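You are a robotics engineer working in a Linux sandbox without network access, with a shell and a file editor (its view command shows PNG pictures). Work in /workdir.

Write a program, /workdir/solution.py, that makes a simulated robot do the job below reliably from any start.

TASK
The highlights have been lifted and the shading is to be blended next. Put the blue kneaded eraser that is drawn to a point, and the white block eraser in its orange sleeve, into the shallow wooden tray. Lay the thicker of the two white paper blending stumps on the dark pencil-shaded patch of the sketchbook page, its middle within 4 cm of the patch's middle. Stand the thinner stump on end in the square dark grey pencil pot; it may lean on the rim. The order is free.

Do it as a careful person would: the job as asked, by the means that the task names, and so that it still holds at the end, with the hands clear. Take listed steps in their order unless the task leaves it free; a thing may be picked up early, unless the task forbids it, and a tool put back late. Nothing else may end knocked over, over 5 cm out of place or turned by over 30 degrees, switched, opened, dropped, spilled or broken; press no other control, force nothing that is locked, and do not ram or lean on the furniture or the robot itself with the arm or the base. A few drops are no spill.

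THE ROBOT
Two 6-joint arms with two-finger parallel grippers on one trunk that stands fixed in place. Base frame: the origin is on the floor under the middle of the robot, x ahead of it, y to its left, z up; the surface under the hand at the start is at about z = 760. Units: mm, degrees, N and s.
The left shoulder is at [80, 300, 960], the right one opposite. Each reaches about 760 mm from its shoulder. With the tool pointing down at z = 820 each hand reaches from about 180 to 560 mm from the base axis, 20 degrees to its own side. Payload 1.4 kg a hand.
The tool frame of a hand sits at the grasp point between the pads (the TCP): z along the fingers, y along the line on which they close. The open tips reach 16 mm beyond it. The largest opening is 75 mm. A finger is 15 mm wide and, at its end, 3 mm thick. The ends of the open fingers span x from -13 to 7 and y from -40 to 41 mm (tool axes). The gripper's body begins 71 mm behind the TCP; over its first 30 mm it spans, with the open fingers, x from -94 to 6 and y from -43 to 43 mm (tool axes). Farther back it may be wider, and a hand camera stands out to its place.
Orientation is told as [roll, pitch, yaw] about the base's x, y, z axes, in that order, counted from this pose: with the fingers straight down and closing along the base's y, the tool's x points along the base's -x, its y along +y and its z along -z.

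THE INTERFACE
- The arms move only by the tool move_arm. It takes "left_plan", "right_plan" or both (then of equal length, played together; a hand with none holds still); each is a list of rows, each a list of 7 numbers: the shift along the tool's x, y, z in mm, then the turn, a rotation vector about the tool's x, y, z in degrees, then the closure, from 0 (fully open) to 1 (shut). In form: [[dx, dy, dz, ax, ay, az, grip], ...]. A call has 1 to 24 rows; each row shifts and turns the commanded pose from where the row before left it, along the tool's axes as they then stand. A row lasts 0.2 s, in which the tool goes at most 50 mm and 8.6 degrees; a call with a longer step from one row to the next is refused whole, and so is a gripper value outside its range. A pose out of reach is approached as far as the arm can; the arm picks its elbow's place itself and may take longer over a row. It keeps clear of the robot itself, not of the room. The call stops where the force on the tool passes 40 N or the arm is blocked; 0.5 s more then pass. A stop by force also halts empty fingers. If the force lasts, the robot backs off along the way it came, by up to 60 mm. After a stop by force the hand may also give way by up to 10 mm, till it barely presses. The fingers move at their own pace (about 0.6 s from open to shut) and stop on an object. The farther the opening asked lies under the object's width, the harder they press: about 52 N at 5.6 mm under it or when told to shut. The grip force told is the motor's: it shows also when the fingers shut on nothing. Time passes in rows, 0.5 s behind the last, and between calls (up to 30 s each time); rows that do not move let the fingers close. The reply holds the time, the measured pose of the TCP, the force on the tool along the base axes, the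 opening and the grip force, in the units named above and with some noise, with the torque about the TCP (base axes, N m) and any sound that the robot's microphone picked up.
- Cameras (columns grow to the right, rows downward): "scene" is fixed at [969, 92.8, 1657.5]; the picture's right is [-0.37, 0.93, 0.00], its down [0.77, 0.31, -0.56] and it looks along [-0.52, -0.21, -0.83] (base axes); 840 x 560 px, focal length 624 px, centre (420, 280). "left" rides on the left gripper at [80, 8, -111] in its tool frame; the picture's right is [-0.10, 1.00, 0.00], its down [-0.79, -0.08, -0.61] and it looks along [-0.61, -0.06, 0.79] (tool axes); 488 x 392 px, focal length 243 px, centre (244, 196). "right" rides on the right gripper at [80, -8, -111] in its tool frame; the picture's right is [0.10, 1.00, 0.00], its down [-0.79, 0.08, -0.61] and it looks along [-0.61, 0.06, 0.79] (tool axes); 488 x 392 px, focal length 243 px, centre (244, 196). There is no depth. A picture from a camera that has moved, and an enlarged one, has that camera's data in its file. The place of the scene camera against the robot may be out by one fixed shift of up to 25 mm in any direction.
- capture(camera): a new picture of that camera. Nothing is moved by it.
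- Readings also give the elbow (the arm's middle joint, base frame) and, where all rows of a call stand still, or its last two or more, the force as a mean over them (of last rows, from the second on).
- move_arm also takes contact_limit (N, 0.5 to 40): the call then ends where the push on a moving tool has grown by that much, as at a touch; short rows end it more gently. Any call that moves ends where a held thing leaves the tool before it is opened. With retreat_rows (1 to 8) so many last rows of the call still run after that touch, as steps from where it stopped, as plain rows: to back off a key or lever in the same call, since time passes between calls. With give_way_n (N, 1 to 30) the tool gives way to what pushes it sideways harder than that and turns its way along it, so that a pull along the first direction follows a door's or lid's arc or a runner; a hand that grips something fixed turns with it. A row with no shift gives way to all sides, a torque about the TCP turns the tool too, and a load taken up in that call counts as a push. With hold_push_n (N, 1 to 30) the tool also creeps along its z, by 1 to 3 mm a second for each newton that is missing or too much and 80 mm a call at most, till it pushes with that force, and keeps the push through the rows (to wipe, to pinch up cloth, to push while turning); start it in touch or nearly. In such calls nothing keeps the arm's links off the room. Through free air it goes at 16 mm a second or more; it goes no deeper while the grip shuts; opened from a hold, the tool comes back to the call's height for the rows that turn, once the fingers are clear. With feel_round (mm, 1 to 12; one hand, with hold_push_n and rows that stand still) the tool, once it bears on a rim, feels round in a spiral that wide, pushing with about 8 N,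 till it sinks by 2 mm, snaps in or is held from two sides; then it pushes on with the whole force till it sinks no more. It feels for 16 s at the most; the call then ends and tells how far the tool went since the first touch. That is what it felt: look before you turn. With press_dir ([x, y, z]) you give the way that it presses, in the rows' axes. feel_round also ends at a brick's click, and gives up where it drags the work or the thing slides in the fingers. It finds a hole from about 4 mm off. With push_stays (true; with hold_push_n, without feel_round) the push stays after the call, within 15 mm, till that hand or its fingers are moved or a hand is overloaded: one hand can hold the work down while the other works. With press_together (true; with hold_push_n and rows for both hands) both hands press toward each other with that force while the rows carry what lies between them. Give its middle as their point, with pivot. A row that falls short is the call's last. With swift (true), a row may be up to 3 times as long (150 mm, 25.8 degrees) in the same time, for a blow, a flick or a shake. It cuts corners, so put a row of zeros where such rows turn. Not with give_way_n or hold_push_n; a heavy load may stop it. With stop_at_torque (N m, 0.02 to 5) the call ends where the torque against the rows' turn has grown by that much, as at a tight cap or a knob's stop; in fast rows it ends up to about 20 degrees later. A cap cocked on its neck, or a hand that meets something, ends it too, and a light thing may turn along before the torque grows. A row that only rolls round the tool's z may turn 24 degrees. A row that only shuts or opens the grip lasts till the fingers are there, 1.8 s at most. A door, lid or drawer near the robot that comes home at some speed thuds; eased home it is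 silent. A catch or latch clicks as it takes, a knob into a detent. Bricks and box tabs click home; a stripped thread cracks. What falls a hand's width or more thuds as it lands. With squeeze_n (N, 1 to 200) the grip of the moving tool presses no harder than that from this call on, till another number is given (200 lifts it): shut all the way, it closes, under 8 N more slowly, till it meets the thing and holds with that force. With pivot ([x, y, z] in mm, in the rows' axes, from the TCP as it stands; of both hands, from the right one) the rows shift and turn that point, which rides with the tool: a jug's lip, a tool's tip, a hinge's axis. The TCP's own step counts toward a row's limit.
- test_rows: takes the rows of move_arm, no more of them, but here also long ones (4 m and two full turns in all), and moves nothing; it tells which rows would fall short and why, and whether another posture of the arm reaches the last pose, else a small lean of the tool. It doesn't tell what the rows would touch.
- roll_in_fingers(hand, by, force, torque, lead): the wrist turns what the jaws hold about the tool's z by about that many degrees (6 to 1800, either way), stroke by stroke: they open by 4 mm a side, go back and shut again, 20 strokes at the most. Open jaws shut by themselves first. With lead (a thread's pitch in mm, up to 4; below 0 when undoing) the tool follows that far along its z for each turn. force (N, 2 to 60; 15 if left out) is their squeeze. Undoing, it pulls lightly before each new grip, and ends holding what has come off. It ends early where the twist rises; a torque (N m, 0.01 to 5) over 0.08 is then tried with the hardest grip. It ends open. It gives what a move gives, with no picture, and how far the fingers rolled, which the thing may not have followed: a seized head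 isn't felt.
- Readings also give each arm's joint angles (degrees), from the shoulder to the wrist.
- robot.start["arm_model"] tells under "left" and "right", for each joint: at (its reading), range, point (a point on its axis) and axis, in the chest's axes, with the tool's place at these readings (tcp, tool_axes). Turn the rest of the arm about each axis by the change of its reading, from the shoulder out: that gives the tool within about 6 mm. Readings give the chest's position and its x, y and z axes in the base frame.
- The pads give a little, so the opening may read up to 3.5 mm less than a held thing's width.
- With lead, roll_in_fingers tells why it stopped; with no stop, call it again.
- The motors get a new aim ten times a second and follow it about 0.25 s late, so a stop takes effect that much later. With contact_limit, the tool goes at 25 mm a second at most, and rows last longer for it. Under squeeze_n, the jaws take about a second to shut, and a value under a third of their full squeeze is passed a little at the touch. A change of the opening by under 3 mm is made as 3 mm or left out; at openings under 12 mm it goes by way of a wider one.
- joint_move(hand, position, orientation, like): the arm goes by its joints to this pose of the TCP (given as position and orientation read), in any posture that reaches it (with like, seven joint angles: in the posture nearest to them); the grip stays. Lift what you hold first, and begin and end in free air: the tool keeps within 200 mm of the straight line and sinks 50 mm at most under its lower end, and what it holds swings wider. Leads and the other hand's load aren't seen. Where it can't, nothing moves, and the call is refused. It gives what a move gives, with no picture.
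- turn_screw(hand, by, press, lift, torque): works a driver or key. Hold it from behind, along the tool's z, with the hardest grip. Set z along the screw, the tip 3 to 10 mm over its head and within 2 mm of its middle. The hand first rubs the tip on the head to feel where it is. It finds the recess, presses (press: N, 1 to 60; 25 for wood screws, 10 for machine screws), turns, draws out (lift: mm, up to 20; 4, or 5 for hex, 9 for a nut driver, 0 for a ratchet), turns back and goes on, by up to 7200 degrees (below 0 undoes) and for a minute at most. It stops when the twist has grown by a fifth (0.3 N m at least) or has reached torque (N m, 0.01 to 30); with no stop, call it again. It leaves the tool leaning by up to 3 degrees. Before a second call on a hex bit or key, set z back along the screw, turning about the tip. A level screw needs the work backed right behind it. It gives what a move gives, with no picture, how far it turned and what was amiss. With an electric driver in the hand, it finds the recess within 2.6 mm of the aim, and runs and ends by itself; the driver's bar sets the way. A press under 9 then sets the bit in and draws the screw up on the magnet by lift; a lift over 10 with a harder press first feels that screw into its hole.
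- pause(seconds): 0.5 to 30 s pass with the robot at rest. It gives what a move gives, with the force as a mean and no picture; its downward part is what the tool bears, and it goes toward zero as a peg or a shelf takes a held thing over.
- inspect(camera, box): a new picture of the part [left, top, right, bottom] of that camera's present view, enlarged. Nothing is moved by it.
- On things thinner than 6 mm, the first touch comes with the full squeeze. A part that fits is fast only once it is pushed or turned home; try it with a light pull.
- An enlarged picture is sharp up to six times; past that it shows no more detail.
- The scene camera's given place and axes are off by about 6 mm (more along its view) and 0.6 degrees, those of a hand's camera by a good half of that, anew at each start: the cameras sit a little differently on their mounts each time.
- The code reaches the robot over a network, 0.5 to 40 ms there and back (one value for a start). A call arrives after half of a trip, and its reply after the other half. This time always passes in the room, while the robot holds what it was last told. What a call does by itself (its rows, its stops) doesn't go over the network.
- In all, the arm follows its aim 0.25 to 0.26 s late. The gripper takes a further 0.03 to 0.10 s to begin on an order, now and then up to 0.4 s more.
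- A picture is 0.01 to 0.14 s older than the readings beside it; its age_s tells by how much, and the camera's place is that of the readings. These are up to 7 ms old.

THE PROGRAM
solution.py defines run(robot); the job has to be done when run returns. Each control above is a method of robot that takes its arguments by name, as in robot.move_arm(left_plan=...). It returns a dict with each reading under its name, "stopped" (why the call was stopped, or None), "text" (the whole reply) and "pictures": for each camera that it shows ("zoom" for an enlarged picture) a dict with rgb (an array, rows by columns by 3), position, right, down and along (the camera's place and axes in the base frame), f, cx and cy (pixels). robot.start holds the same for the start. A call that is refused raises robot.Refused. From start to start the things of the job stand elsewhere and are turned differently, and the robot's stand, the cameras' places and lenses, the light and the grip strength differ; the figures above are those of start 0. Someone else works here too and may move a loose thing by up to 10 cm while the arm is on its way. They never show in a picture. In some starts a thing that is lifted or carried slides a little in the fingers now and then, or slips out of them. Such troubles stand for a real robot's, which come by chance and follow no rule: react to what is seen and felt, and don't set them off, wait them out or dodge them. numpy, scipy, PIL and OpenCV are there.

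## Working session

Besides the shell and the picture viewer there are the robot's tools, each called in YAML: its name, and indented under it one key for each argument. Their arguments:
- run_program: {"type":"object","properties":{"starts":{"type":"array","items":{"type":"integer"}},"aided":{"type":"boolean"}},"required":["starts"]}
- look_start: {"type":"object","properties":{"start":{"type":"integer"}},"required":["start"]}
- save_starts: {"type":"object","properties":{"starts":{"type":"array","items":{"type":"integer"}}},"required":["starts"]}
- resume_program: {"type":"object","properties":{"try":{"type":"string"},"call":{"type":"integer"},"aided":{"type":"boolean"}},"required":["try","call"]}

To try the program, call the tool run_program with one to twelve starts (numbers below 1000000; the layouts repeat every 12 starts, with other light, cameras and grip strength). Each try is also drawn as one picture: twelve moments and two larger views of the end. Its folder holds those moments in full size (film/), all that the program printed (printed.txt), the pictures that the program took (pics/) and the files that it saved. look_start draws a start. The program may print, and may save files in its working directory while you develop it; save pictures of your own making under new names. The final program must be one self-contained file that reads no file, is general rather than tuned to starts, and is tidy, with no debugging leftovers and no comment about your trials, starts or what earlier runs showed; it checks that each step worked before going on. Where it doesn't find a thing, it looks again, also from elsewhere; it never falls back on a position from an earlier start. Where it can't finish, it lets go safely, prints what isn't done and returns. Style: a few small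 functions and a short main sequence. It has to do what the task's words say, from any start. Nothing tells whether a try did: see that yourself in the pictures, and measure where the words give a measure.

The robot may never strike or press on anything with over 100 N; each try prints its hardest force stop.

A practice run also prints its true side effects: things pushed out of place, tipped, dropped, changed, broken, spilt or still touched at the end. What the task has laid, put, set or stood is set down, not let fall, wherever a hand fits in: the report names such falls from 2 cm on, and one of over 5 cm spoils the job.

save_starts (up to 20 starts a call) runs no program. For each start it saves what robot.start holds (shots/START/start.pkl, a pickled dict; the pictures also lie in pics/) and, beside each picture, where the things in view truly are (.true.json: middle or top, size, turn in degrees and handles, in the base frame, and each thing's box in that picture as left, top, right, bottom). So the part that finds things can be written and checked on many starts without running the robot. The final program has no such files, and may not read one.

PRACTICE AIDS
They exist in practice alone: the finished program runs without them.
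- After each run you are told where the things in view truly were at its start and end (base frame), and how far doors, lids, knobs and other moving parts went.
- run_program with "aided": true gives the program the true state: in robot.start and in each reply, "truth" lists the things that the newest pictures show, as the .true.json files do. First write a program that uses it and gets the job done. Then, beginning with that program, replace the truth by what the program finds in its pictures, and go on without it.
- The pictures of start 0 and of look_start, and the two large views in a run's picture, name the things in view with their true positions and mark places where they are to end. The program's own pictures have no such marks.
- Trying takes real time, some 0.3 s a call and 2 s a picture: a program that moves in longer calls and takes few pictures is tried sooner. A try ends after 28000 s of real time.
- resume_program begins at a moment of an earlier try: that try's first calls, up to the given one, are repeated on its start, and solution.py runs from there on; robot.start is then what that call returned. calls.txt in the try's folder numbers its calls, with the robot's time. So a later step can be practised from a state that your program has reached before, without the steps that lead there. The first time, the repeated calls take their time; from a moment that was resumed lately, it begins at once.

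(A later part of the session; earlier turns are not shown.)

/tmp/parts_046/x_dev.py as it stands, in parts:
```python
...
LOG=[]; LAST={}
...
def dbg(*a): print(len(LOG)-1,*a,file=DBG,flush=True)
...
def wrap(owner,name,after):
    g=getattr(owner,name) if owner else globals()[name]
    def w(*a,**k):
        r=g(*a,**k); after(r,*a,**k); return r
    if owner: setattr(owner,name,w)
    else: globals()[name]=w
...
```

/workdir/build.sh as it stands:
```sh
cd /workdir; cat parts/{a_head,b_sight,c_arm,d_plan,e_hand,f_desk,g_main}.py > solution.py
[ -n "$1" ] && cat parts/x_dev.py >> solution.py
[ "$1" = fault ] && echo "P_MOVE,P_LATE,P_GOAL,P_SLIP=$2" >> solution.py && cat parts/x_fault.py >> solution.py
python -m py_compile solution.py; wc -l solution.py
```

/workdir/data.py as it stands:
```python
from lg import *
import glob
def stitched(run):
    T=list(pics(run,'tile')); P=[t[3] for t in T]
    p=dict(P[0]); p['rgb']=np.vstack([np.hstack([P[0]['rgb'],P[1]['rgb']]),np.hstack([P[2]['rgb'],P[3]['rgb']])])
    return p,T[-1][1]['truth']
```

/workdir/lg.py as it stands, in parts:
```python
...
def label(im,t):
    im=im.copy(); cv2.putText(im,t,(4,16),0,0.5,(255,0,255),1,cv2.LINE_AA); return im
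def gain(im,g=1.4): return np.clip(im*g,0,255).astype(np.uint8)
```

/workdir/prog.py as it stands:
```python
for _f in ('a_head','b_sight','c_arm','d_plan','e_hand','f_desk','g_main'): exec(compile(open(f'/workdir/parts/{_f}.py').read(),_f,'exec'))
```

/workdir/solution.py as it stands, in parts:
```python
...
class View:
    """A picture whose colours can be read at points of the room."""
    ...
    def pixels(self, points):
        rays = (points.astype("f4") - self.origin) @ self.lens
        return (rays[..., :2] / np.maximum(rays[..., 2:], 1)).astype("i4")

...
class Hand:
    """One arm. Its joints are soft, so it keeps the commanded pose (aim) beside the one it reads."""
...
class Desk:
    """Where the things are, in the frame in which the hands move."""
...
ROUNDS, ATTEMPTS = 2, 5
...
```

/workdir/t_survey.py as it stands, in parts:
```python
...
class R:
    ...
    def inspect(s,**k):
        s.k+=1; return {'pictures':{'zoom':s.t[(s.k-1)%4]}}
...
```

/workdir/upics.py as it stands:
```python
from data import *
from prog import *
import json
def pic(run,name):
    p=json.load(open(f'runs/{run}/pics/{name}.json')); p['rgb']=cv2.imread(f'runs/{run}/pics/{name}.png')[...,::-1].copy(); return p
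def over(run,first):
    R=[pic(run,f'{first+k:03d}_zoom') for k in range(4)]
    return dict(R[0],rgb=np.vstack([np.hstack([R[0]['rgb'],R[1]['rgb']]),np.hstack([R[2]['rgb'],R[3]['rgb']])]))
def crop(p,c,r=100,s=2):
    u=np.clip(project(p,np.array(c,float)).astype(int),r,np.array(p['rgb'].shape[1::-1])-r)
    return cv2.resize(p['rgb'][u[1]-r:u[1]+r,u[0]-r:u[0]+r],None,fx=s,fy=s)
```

```bash
cd /workdir; cat > /tmp/v.py <<'EOF'
import sys; sys.path.insert(0,'.')
from upics import *
r='047_start4012'
N=('123','128','131','133','165','169','173','176')
ims=[label(gain(pic(r,n+'_right')['rgb'],1.1)[:260,90:400],n) for n in N]
sc=[label(cv2.resize(crop(over(r,n),[690,-30,770],200,1),(310,310)),str(n)) for n in (116,158,190,196)]
cv2.imwrite('v/a.png',np.vstack([np.hstack(ims[:4]),np.hstack(ims[4:]),np.hstack(sc)])[...,::-1])
EOF
python /tmp/v.py; sed -n '100,130p' runs/047_start4012/calls.txt | tr '\n' ';'
```

```text
100 148.1 s inspect;101 148.2 s inspect;102 166.5 s move_arm;103 167.8 s move_arm;104 167.9 s capture;105 174.4 s move_arm;106 175.8 s move_arm;107 176.5 s move_arm;108 176.5 s capture;109 178.1 s move_arm;110 179.1 s move_arm;111 179.1 s capture;112 180.1 s move_arm;113 180.2 s capture;114 181.6 s move_arm;115 182.5 s move_arm;116 183.3 s move_arm;117 184.0 s move_arm;118 184.9 s move_arm;119 185.6 s move_arm;120 186.4 s move_arm;121 187.2 s move_arm;122 188.3 s move_arm;123 189.1 s move_arm;124 190.0 s move_arm;125 191.0 s move_arm;126 191.7 s move_arm;127 192.5 s move_arm;128 193.2 s move_arm;129 195.8 s move_arm;130 197.4 s move_arm;
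```

View /workdir/v/a.png

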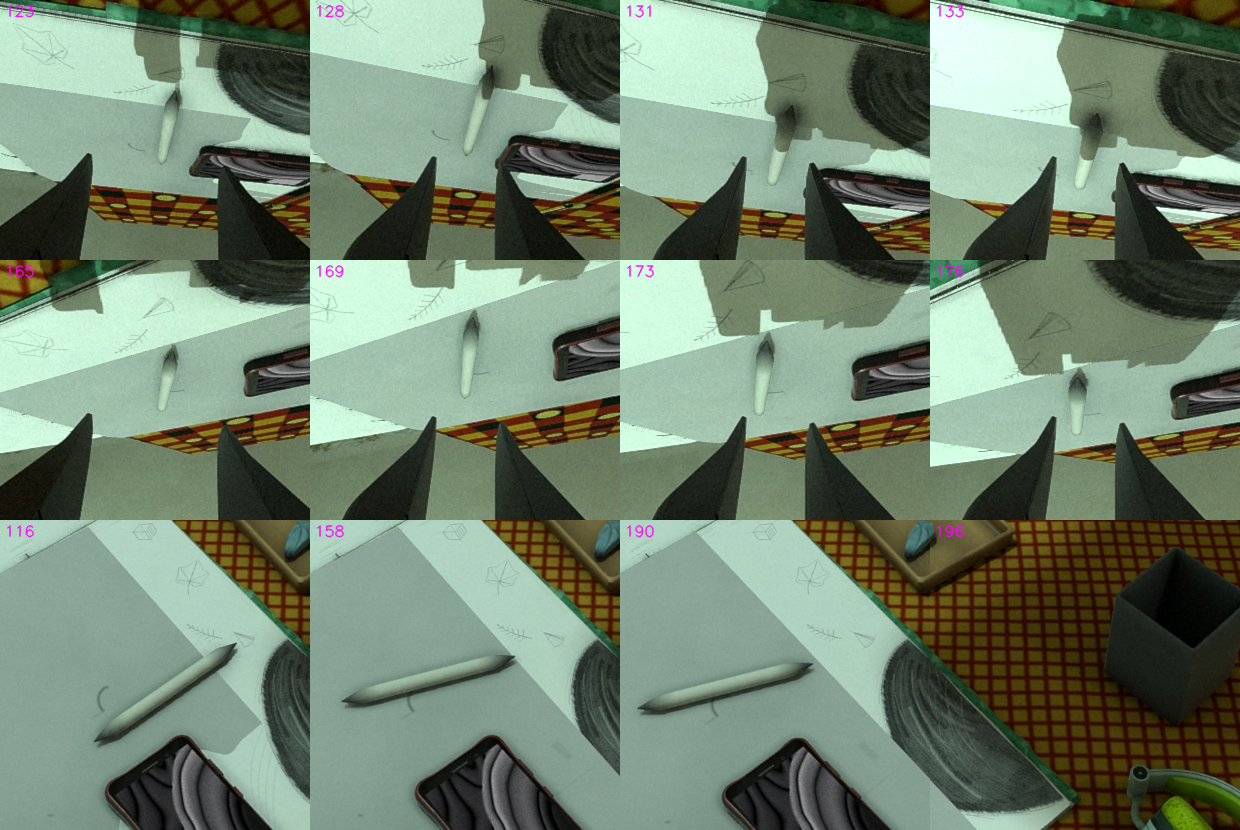

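```bash
cd /workdir
cp -r parts /tmp/parts_047
cat > parts/x_thick.py <<'EOF'
# dev only: thick stump alone, with close pictures round the grip
_isdone=Desk.is_done
Desk.is_done=lambda d,n: n!='thick stump' or _isdone(d,n) or bool(PICKED)
PICKED=[]; ROUNDS,ATTEMPTS=1,2
def peek(h,tag):
    v=View(h.robot.start['pictures']['scene'],np.ones(3)); u=v.pixels(h.position[None])[0]
    r=h.robot.r.inspect(camera='scene',box=[int(u[0]-60),int(u[1]-40),int(u[0]+60),int(u[1]+40)])
    q=h.robot.r.capture(camera=h.side)
    T={t['name']:t for t in r['truth']+q['truth']}.get('thick blending stump')
    cv2.imwrite(f'peek{len(LOG):03d}{tag}.png',np.hstack([cv2.resize(r['pictures']['zoom']['rgb'],(450,300)),cv2.resize(q['pictures'][h.side]['rgb'][90:240,170:320],(300,300))])[...,::-1])
    dbg(' PEEK',tag,h.position.round(),h.gap,T and (T['centre'],T['yaw'],T['tilt']))
_shut=Hand.shut
def shut(h):
    peek(h,'a')
    try: _shut(h)
    finally: peek(h,'b')
Hand.shut=shut
wrap(None,'pick',lambda r,h,*a: (peek(h,'c'),PICKED.append(1)))
lay=lambda d,h,n: None
EOF
bash build.sh dev; cat parts/x_thick.py >> solution.py
```

```text
1254 solution.py
```

run_program:
  starts: [4012,2044,2068,2140]
  aided: true

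```text
start 4012: the program ran to its end; ended at 71 s after 46 calls; force stops 0; side effects: thick blending stump was let fall 3 cm into its place; picture: runs/048_start4012/film.png
truly, at the start (base frame, mm): pointed kneaded eraser middle [613.0, 102.0, 773.0]; wooden tool tray middle [462.0, -117.0, 769.0], turned 82.0 degrees; white block eraser middle [330.0, -84.0, 766.0], turned -16.0 degrees; thick blending stump middle [685.0, -25.0, 771.0], turned 178.0 degrees; sketchbook middle [724.0, -20.0, 763.0], turned 177.0 degrees; thin blending stump middle [223.0, -17.0, 764.0], turned 106.0 degrees; pencil pot middle [439.0, 175.0, 809.0], turned -91.0 degrees; plain ear cup middle [580.0, 299.0, 801.0], turned to 0.0 degrees (shut 0.0, open 95.0); folding headphones middle [618.0, 312.0, 784.0], turned -90.0 degrees; sketchbook cover middle [693.0, -450.0, 755.0], turned to -2.0 degrees (shut 180.0, open 0.0); mobile phone middle [745.0, 94.0, 771.0], turned 177.0 degrees; eraser case lid middle [697.0, 580.0, 787.0], turned to -0.0 degrees (shut 0.0, open 120.0); eraser case middle [700.0, 580.0, 773.0], turned -90.0 degrees
truly, at the end (base frame, mm): pointed kneaded eraser middle [613.0, 102.0, 773.0]; wooden tool tray middle [462.0, -117.0, 769.0], turned 82.0 degrees; white block eraser middle [330.0, -84.0, 766.0], turned -16.0 degrees; thick blending stump middle [686.0, -26.0, 771.0], turned 180.0 degrees; sketchbook middle [724.0, -20.0, 763.0], turned 177.0 degrees; thin blending stump middle [223.0, -17.0, 764.0], turned 106.0 degrees; pencil pot middle [439.0, 175.0, 809.0], turned -91.0 degrees
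truly, parts that move: plain ear cup turns from 0 (shut) to 95 (open) degrees: 0 at the start, 0 to 0 on the way, 0 at the end; sketchbook cover turns from 180 (shut) to 0 (open) degrees: -2 at the start, -2 to -2 on the way, -2 at the end; eraser case lid turns from 0 (shut) to 120 (open) degrees: -0 at the start, -0 to -0 on the way, -0 at the end; phone volume key slides from 0 (shut) to 1 (open) mm: -0 at the start, -0 to -0 on the way, -0 at the end; phone power key slides from 0 (shut) to 1 (open) mm: -0 at the start, -0 to -0 on the way, -0 at the end
Not done: the kneaded eraser is not at the tray.
Not done: the block eraser is not at the tray.
Not done: the thick stump is not at the patch.
Not done: the thin stump is not at the pot.

start 2044: the program ran to its end; ended at 64 s after 40 calls; force stops 0; side effects: thick stump was dropped, not set down; thick blending stump was let fall 5 cm into its place; picture: runs/048_start2044/film.png
truly, at the start (base frame, mm): pointed kneaded eraser middle [613.0, 102.0, 773.0]; wooden tool tray middle [462.0, -117.0, 769.0], turned 82.0 degrees; white block eraser middle [330.0, -84.0, 766.0], turned -16.0 degrees; thick blending stump middle [685.0, -25.0, 771.0], turned 178.0 degrees; sketchbook middle [724.0, -20.0, 763.0], turned 177.0 degrees; thin blending stump middle [223.0, -17.0, 764.0], turned 106.0 degrees; pencil pot middle [439.0, 175.0, 809.0], turned -91.0 degrees; plain ear cup middle [580.0, 299.0, 801.0], turned to 0.0 degrees (shut 0.0, open 95.0); folding headphones middle [618.0, 312.0, 784.0], turned -90.0 degrees; white eraser chip middle [616.0, 252.0, 762.0], turned -90.0 degrees; keyed ear cup middle [672.0, 321.0, 800.0], turned to 0.0 degrees (shut 0.0, open 95.0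); sketchbook cover middle [693.0, -450.0, 755.0], turned to -2.0 degrees (shut 180.0, open 0.0); mobile phone middle [745.0, 94.0, 771.0], turned 177.0 degrees; eraser case lid middle [697.0, 580.0, 787.0], turned to -0.0 degrees (shut 0.0, open 120.0); eraser case middle [700.0, 580.0, 773.0], turned -90.0 degrees
truly, at the end (base frame, mm): pointed kneaded eraser middle [613.0, 102.0, 773.0]; wooden tool tray middle [462.0, -117.0, 769.0], turned 82.0 degrees; white block eraser middle [330.0, -84.0, 766.0], turned -16.0 degrees; thick blending stump middle [691.0, -23.0, 771.0], turned -178.0 degrees; sketchbook middle [724.0, -20.0, 763.0], turned 177.0 degrees; thin blending stump middle [223.0, -17.0, 764.0], turned 106.0 degrees; pencil pot middle [439.0, 175.0, 809.0], turned -91.0 degrees
truly, parts that move: plain ear cup turns from 0 (shut) to 95 (open) degrees: 0 at the start, 0 to 0 on the way, 0 at the end; keyed ear cup turns from 0 (shut) to 95 (open) degrees: 0 at the start, 0 to 0 on the way, 0 at the end; sketchbook cover turns from 180 (shut) to 0 (open) degrees: -2 at the start, -2 to -2 on the way, -2 at the end; eraser case lid turns from 0 (shut) to 120 (open) degrees: -0 at the start, -0 to -0 on the way, -0 at the end; phone volume key slides from 0 (shut) to 1 (open) mm: -0 at the start, -0 to -0 on the way, -0 at the end; phone power key slides from 0 (shut) to 1 (open) mm: -0 at the start, -0 to -0 on the way, -0 at the end
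Not done: the kneaded eraser is not at the tray.
Not done: the block eraser is not at the tray.
The thick stump is at the patch.
Not done: the thin stump is not at the pot.

start 2068: the program ran to its end; ended at 74 s after 47 calls; force stops 0; side effects: thick blending stump was let fall 4 cm into its place; picture: runs/048_start2068/film.png
truly, at the start (base frame, mm): pointed kneaded eraser middle [613.0, 102.0, 773.0]; wooden tool tray middle [462.0, -117.0, 769.0], turned 82.0 degrees; white block eraser middle [330.0, -84.0, 766.0], turned -16.0 degrees; thick blending stump middle [685.0, -25.0, 771.0], turned 178.0 degrees; sketchbook middle [724.0, -20.0, 763.0], turned 177.0 degrees; thin blending stump middle [223.0, -17.0, 764.0], turned 106.0 degrees; pencil pot middle [439.0, 175.0, 809.0], turned -91.0 degrees; plain ear cup middle [580.0, 299.0, 801.0], turned to 0.0 degrees (shut 0.0, open 95.0); folding headphones middle [618.0, 312.0, 784.0], turned -90.0 degrees; white eraser chip middle [616.0, 252.0, 762.0], turned -90.0 degrees; keyed ear cup middle [672.0, 321.0, 800.0], turned to 0.0 degrees (shut 0.0, open 95.0); sketchbook cover middle [693.0, -450.0, 755.0], turned to -2.0 degrees (shut 180.0, open 0.0); mobile phone middle [745.0, 94.0, 771.0], turned 177.0 degrees; eraser case lid middle [697.0, 580.0, 787.0], turned to -0.0 degrees (shut 0.0, open 120.0); eraser case middle [700.0, 580.0, 773.0], turned -90.0 degrees
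truly, at the end (base frame, mm): pointed kneaded eraser middle [613.0, 102.0, 773.0]; wooden tool tray middle [462.0, -117.0, 769.0], turned 82.0 degrees; white block eraser middle [330.0, -84.0, 766.0], turned -16.0 degrees; thick blending stump middle [669.0, -37.0, 771.0], turned -180.0 degrees; sketchbook middle [724.0, -20.0, 763.0], turned 177.0 degrees; thin blending stump middle [223.0, -17.0, 764.0], turned 106.0 degrees; pencil pot middle [439.0, 175.0, 809.0], turned -91.0 degrees
truly, parts that move: plain ear cup turns from 0 (shut) to 95 (open) degrees: 0 at the start, 0 to 0 on the way, 0 at the end; keyed ear cup turns from 0 (shut) to 95 (open) degrees: 0 at the start, 0 to 0 on the way, 0 at the end; sketchbook cover turns from 180 (shut) to 0 (open) degrees: -2 at the start, -2 to -2 on the way, -2 at the end; eraser case lid turns from 0 (shut) to 120 (open) degrees: -0 at the start, -0 to -0 on the way, -0 at the end; headphones power key slides from 0 (shut) to 1 (open) mm: -0 at the start, -0 to -0 on the way, -0 at the end; phone volume key slides from 0 (shut) to 1 (open) mm: -0 at the start, -0 to -0 on the way, -0 at the end; phone power key slides from 0 (shut) to 1 (open) mm: -0 at the start, -0 to -0 on the way, -0 at the end
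Not done: the kneaded eraser is not at the tray.
Not done: the block eraser is not at the tray.
Not done: the thick stump is not at the patch.
Not done: the thin stump is not at the pot.

start 2140: the program ran to its end; ended at 72 s after 41 calls; force stops 0; side effects: thick blending stump was let fall 5 cm into its place; picture: runs/048_start2140/film.png
truly, at the start (base frame, mm): pointed kneaded eraser middle [613.0, 102.0, 773.0]; wooden tool tray middle [462.0, -117.0, 769.0], turned 82.0 degrees; white block eraser middle [330.0, -84.0, 766.0], turned -16.0 degrees; thick blending stump middle [685.0, -25.0, 771.0], turned 178.0 degrees; sketchbook middle [724.0, -20.0, 763.0], turned 177.0 degrees; thin blending stump middle [223.0, -17.0, 764.0], turned 106.0 degrees; pencil pot middle [439.0, 175.0, 809.0], turned -91.0 degrees; plain ear cup middle [580.0, 299.0, 801.0], turned to 0.0 degrees (shut 0.0, open 95.0); folding headphones middle [618.0, 312.0, 784.0], turned -90.0 degrees; keyed ear cup middle [672.0, 321.0, 800.0], turned to 0.0 degrees (shut 0.0, open 95.0); sketchbook cover middle [693.0, -450.0, 755.0], turned to -2.0 degrees (shut 180.0, open 0.0); mobile phone middle [745.0, 94.0, 771.0], turned 177.0 degrees; eraser case lid middle [697.0, 580.0, 787.0], turned to -0.0 degrees (shut 0.0, open 120.0); eraser case middle [700.0, 580.0, 773.0], turned -90.0 degrees
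truly, at the end (base frame, mm): pointed kneaded eraser middle [613.0, 102.0, 773.0]; wooden tool tray middle [462.0, -117.0, 769.0], turned 82.0 degrees; white block eraser middle [330.0, -84.0, 766.0], turned -16.0 degrees; thick blending stump middle [684.0, -30.0, 771.0], turned 179.0 degrees; sketchbook middle [724.0, -20.0, 763.0], turned 177.0 degrees; thin blending stump middle [223.0, -17.0, 764.0], turned 106.0 degrees; pencil pot middle [439.0, 175.0, 809.0], turned -91.0 degrees
truly, parts that move: plain ear cup turns from 0 (shut) to 95 (open) degrees: 0 at the start, 0 to 0 on the way, 0 at the end; keyed ear cup turns from 0 (shut) to 95 (open) degrees: 0 at the start, 0 to 0 on the way, 0 at the end; sketchbook cover turns from 180 (shut) to 0 (open) degrees: -2 at the start, -2 to -2 on the way, -2 at the end; eraser case lid turns from 0 (shut) to 120 (open) degrees: -0 at the start, -0 to -0 on the way, -0 at the end; phone volume key slides from 0 (shut) to 1 (open) mm: -0 at the start, -0 to -0 on the way, -0 at the end; phone power key slides from 0 (shut) to 1 (open) mm: -0 at the start, -0 to -0 on the way, -0 at the end
Not done: the kneaded eraser is not at the tray.
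Not done: the block eraser is not at the tray.
Not done: the thick stump is not at the patch.
Not done: the thin stump is not at the pot.
```

```bash
cd /workdir; for d in runs/048_*; do echo $d; grep -E "plan|PEEK|touch|SETBACK|pick" $d/dbg.txt | cut -c1-120; done; python - <<'EOF'
import glob,cv2,numpy as np
rows=[]
for d in sorted(glob.glob('/workdir/runs/048_*')):
    F=sorted(glob.glob(d+'/**/peek*.png',recursive=True))[:2]
    rows.append(np.hstack([cv2.imread(f) for f in F]))
cv2.imwrite('/workdir/v/a.png',np.clip(np.vstack(rows)*1.2,0,255))
EOF
```

```text
runs/048_start2044
6 plan thick stump right 50 0 40 6 
13  sight pick thick 0.74 (-10,-11,4)
16  sight pick thick 0.53 (-9,-10,4)
19  sight pick thick 0.51 (-16,-12,6)
21 MOVED phone [5. 6. 0.] transfer/transfer/pick/touch_along/touch_down/reach/follow/play
25  touch [ 5.  1. -1.] 36.1
25  PEEK a [645. -19. 795.] 36.1 ([694.0, -22.0, 772.0], 179.0, 14)
27  PEEK b [643. -19. 794.] 10.8 ([694.0, -22.0, 771.0], -178.0, 1)
28  PEEK c [643. -19. 850.] 10.8 ([692.0, -23.0, 827.0], -178.0, 1)
runs/048_start2068
6 plan thick stump right 38 0 40 0 
13  sight pick thick 0.81 (8,-3,4)
16  sight pick thick 0.53 (15,-1,4)
18  sight pick None
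26  touch [  2.   1. -11.] 36.0
32  touch [2. 1. 4.] 36.0
32  PEEK a [639. -22. 795.] 36.0 ([686.0, -25.0, 771.0], 178.0, 0)
34  PEEK b [640. -21. 793.] 10.7 ([686.0, -29.0, 771.0], -179.0, 2)
35  PEEK c [624. -29. 837.] 10.7 ([671.0, -37.0, 814.0], -179.0, 2)
runs/048_start2140
6 plan thick stump right -50 180 40 6 
9 plan thick stump right -50 180 46 6 
15  sight pick thick 0.52 (-32,-8,3)
18  sight pick None
21  sight pick None
26  touch [2. 1. 0.] 36.2
26  PEEK a [655. -20. 796.] 36.2 ([685.0, -25.0, 771.0], 178.0, 0)
28  PEEK b [655. -21. 794.] 10.8 ([685.0, -27.0, 772.0], 180.0, 16)
29  PEEK c [654. -22. 842.] 10.8 ([684.0, -28.0, 817.0], 180.0, 16)
runs/048_start4012
6 plan thick stump right 50 0 46 0 
13  sight pick thick 0.77 (-24,-11,3)
16  sight pick thick 0.47 (-28,-10,3)
19  sight pick None
23  touch [3. 1. 7.] 36.0
31  touch [ 2.  1. -0.] 36.0
31  PEEK a [630. -17. 792.] 36.0 ([688.0, -24.0, 771.0], 179.0, 0)
33  PEEK b [630. -16. 792.] 10.7 ([688.0, -25.0, 771.0], 180.0, 0)
34  PEEK c [630. -16. 838.] 10.7 ([687.0, -26.0, 815.0], 179.0, 0)[ WARN:0@0.149] global loadsave.cpp:1063 imwrite_ Unsupported depth image for selected encoder is fallbacked to CV_8U.
```

View /workdir/v/a.png

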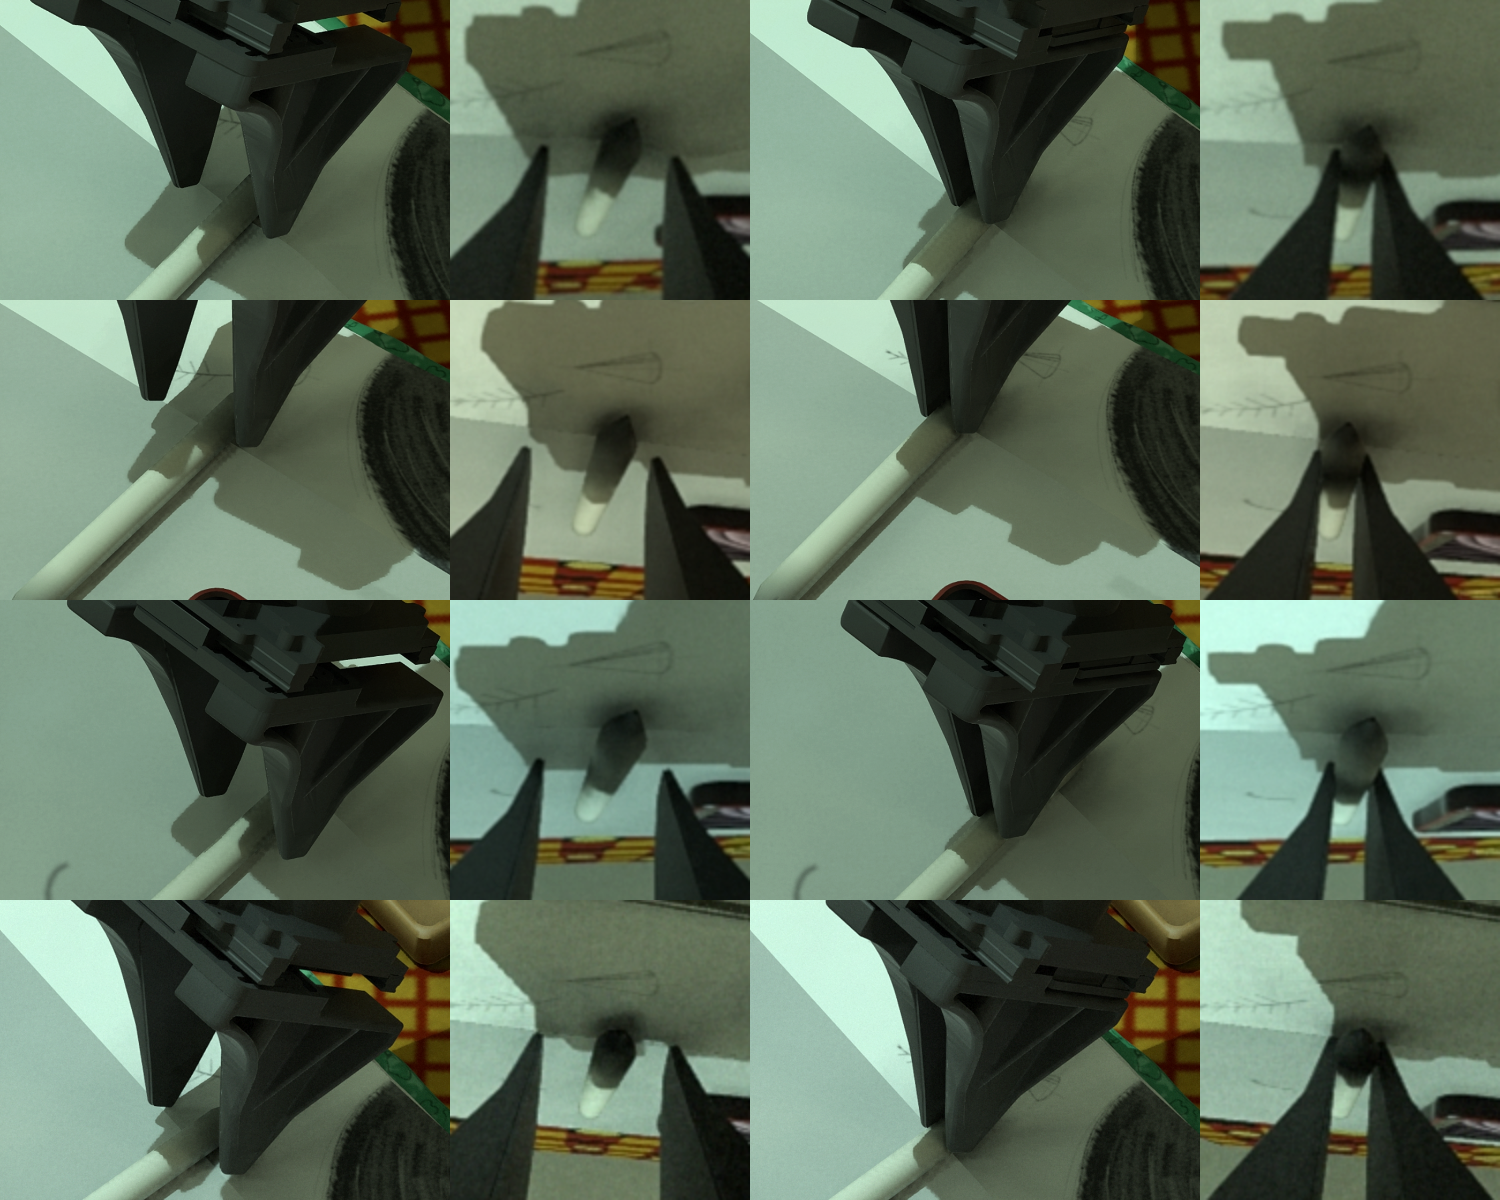

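```bash
cd /workdir; cat build.sh; wc -l parts/*
```

```text
cd /workdir; cat parts/{a_head,b_sight,c_arm,d_plan,e_hand,f_desk,g_main}.py > solution.py
[ -n "$1" ] && cat parts/x_dev.py >> solution.py
[ "$1" = fault ] && echo "P_MOVE,P_LATE,P_GOAL,P_SLIP=$2" >> solution.py && cat parts/x_fault.py >> solution.py
python -m py_compile solution.py; wc -l solution.py
   91 parts/a_head.py
  374 parts/b_sight.py
  113 parts/c_arm.py
  119 parts/d_plan.py
  161 parts/e_hand.py
  133 parts/f_desk.py
  203 parts/g_main.py
   20 parts/x_aided.py
    8 parts/x_collect.py
   60 parts/x_dev.py
   24 parts/x_fake.py
   28 parts/x_fault.py
   11 parts/x_pot.py
   19 parts/x_thick.py
   27 parts/x_touch.py
 1391 total
```

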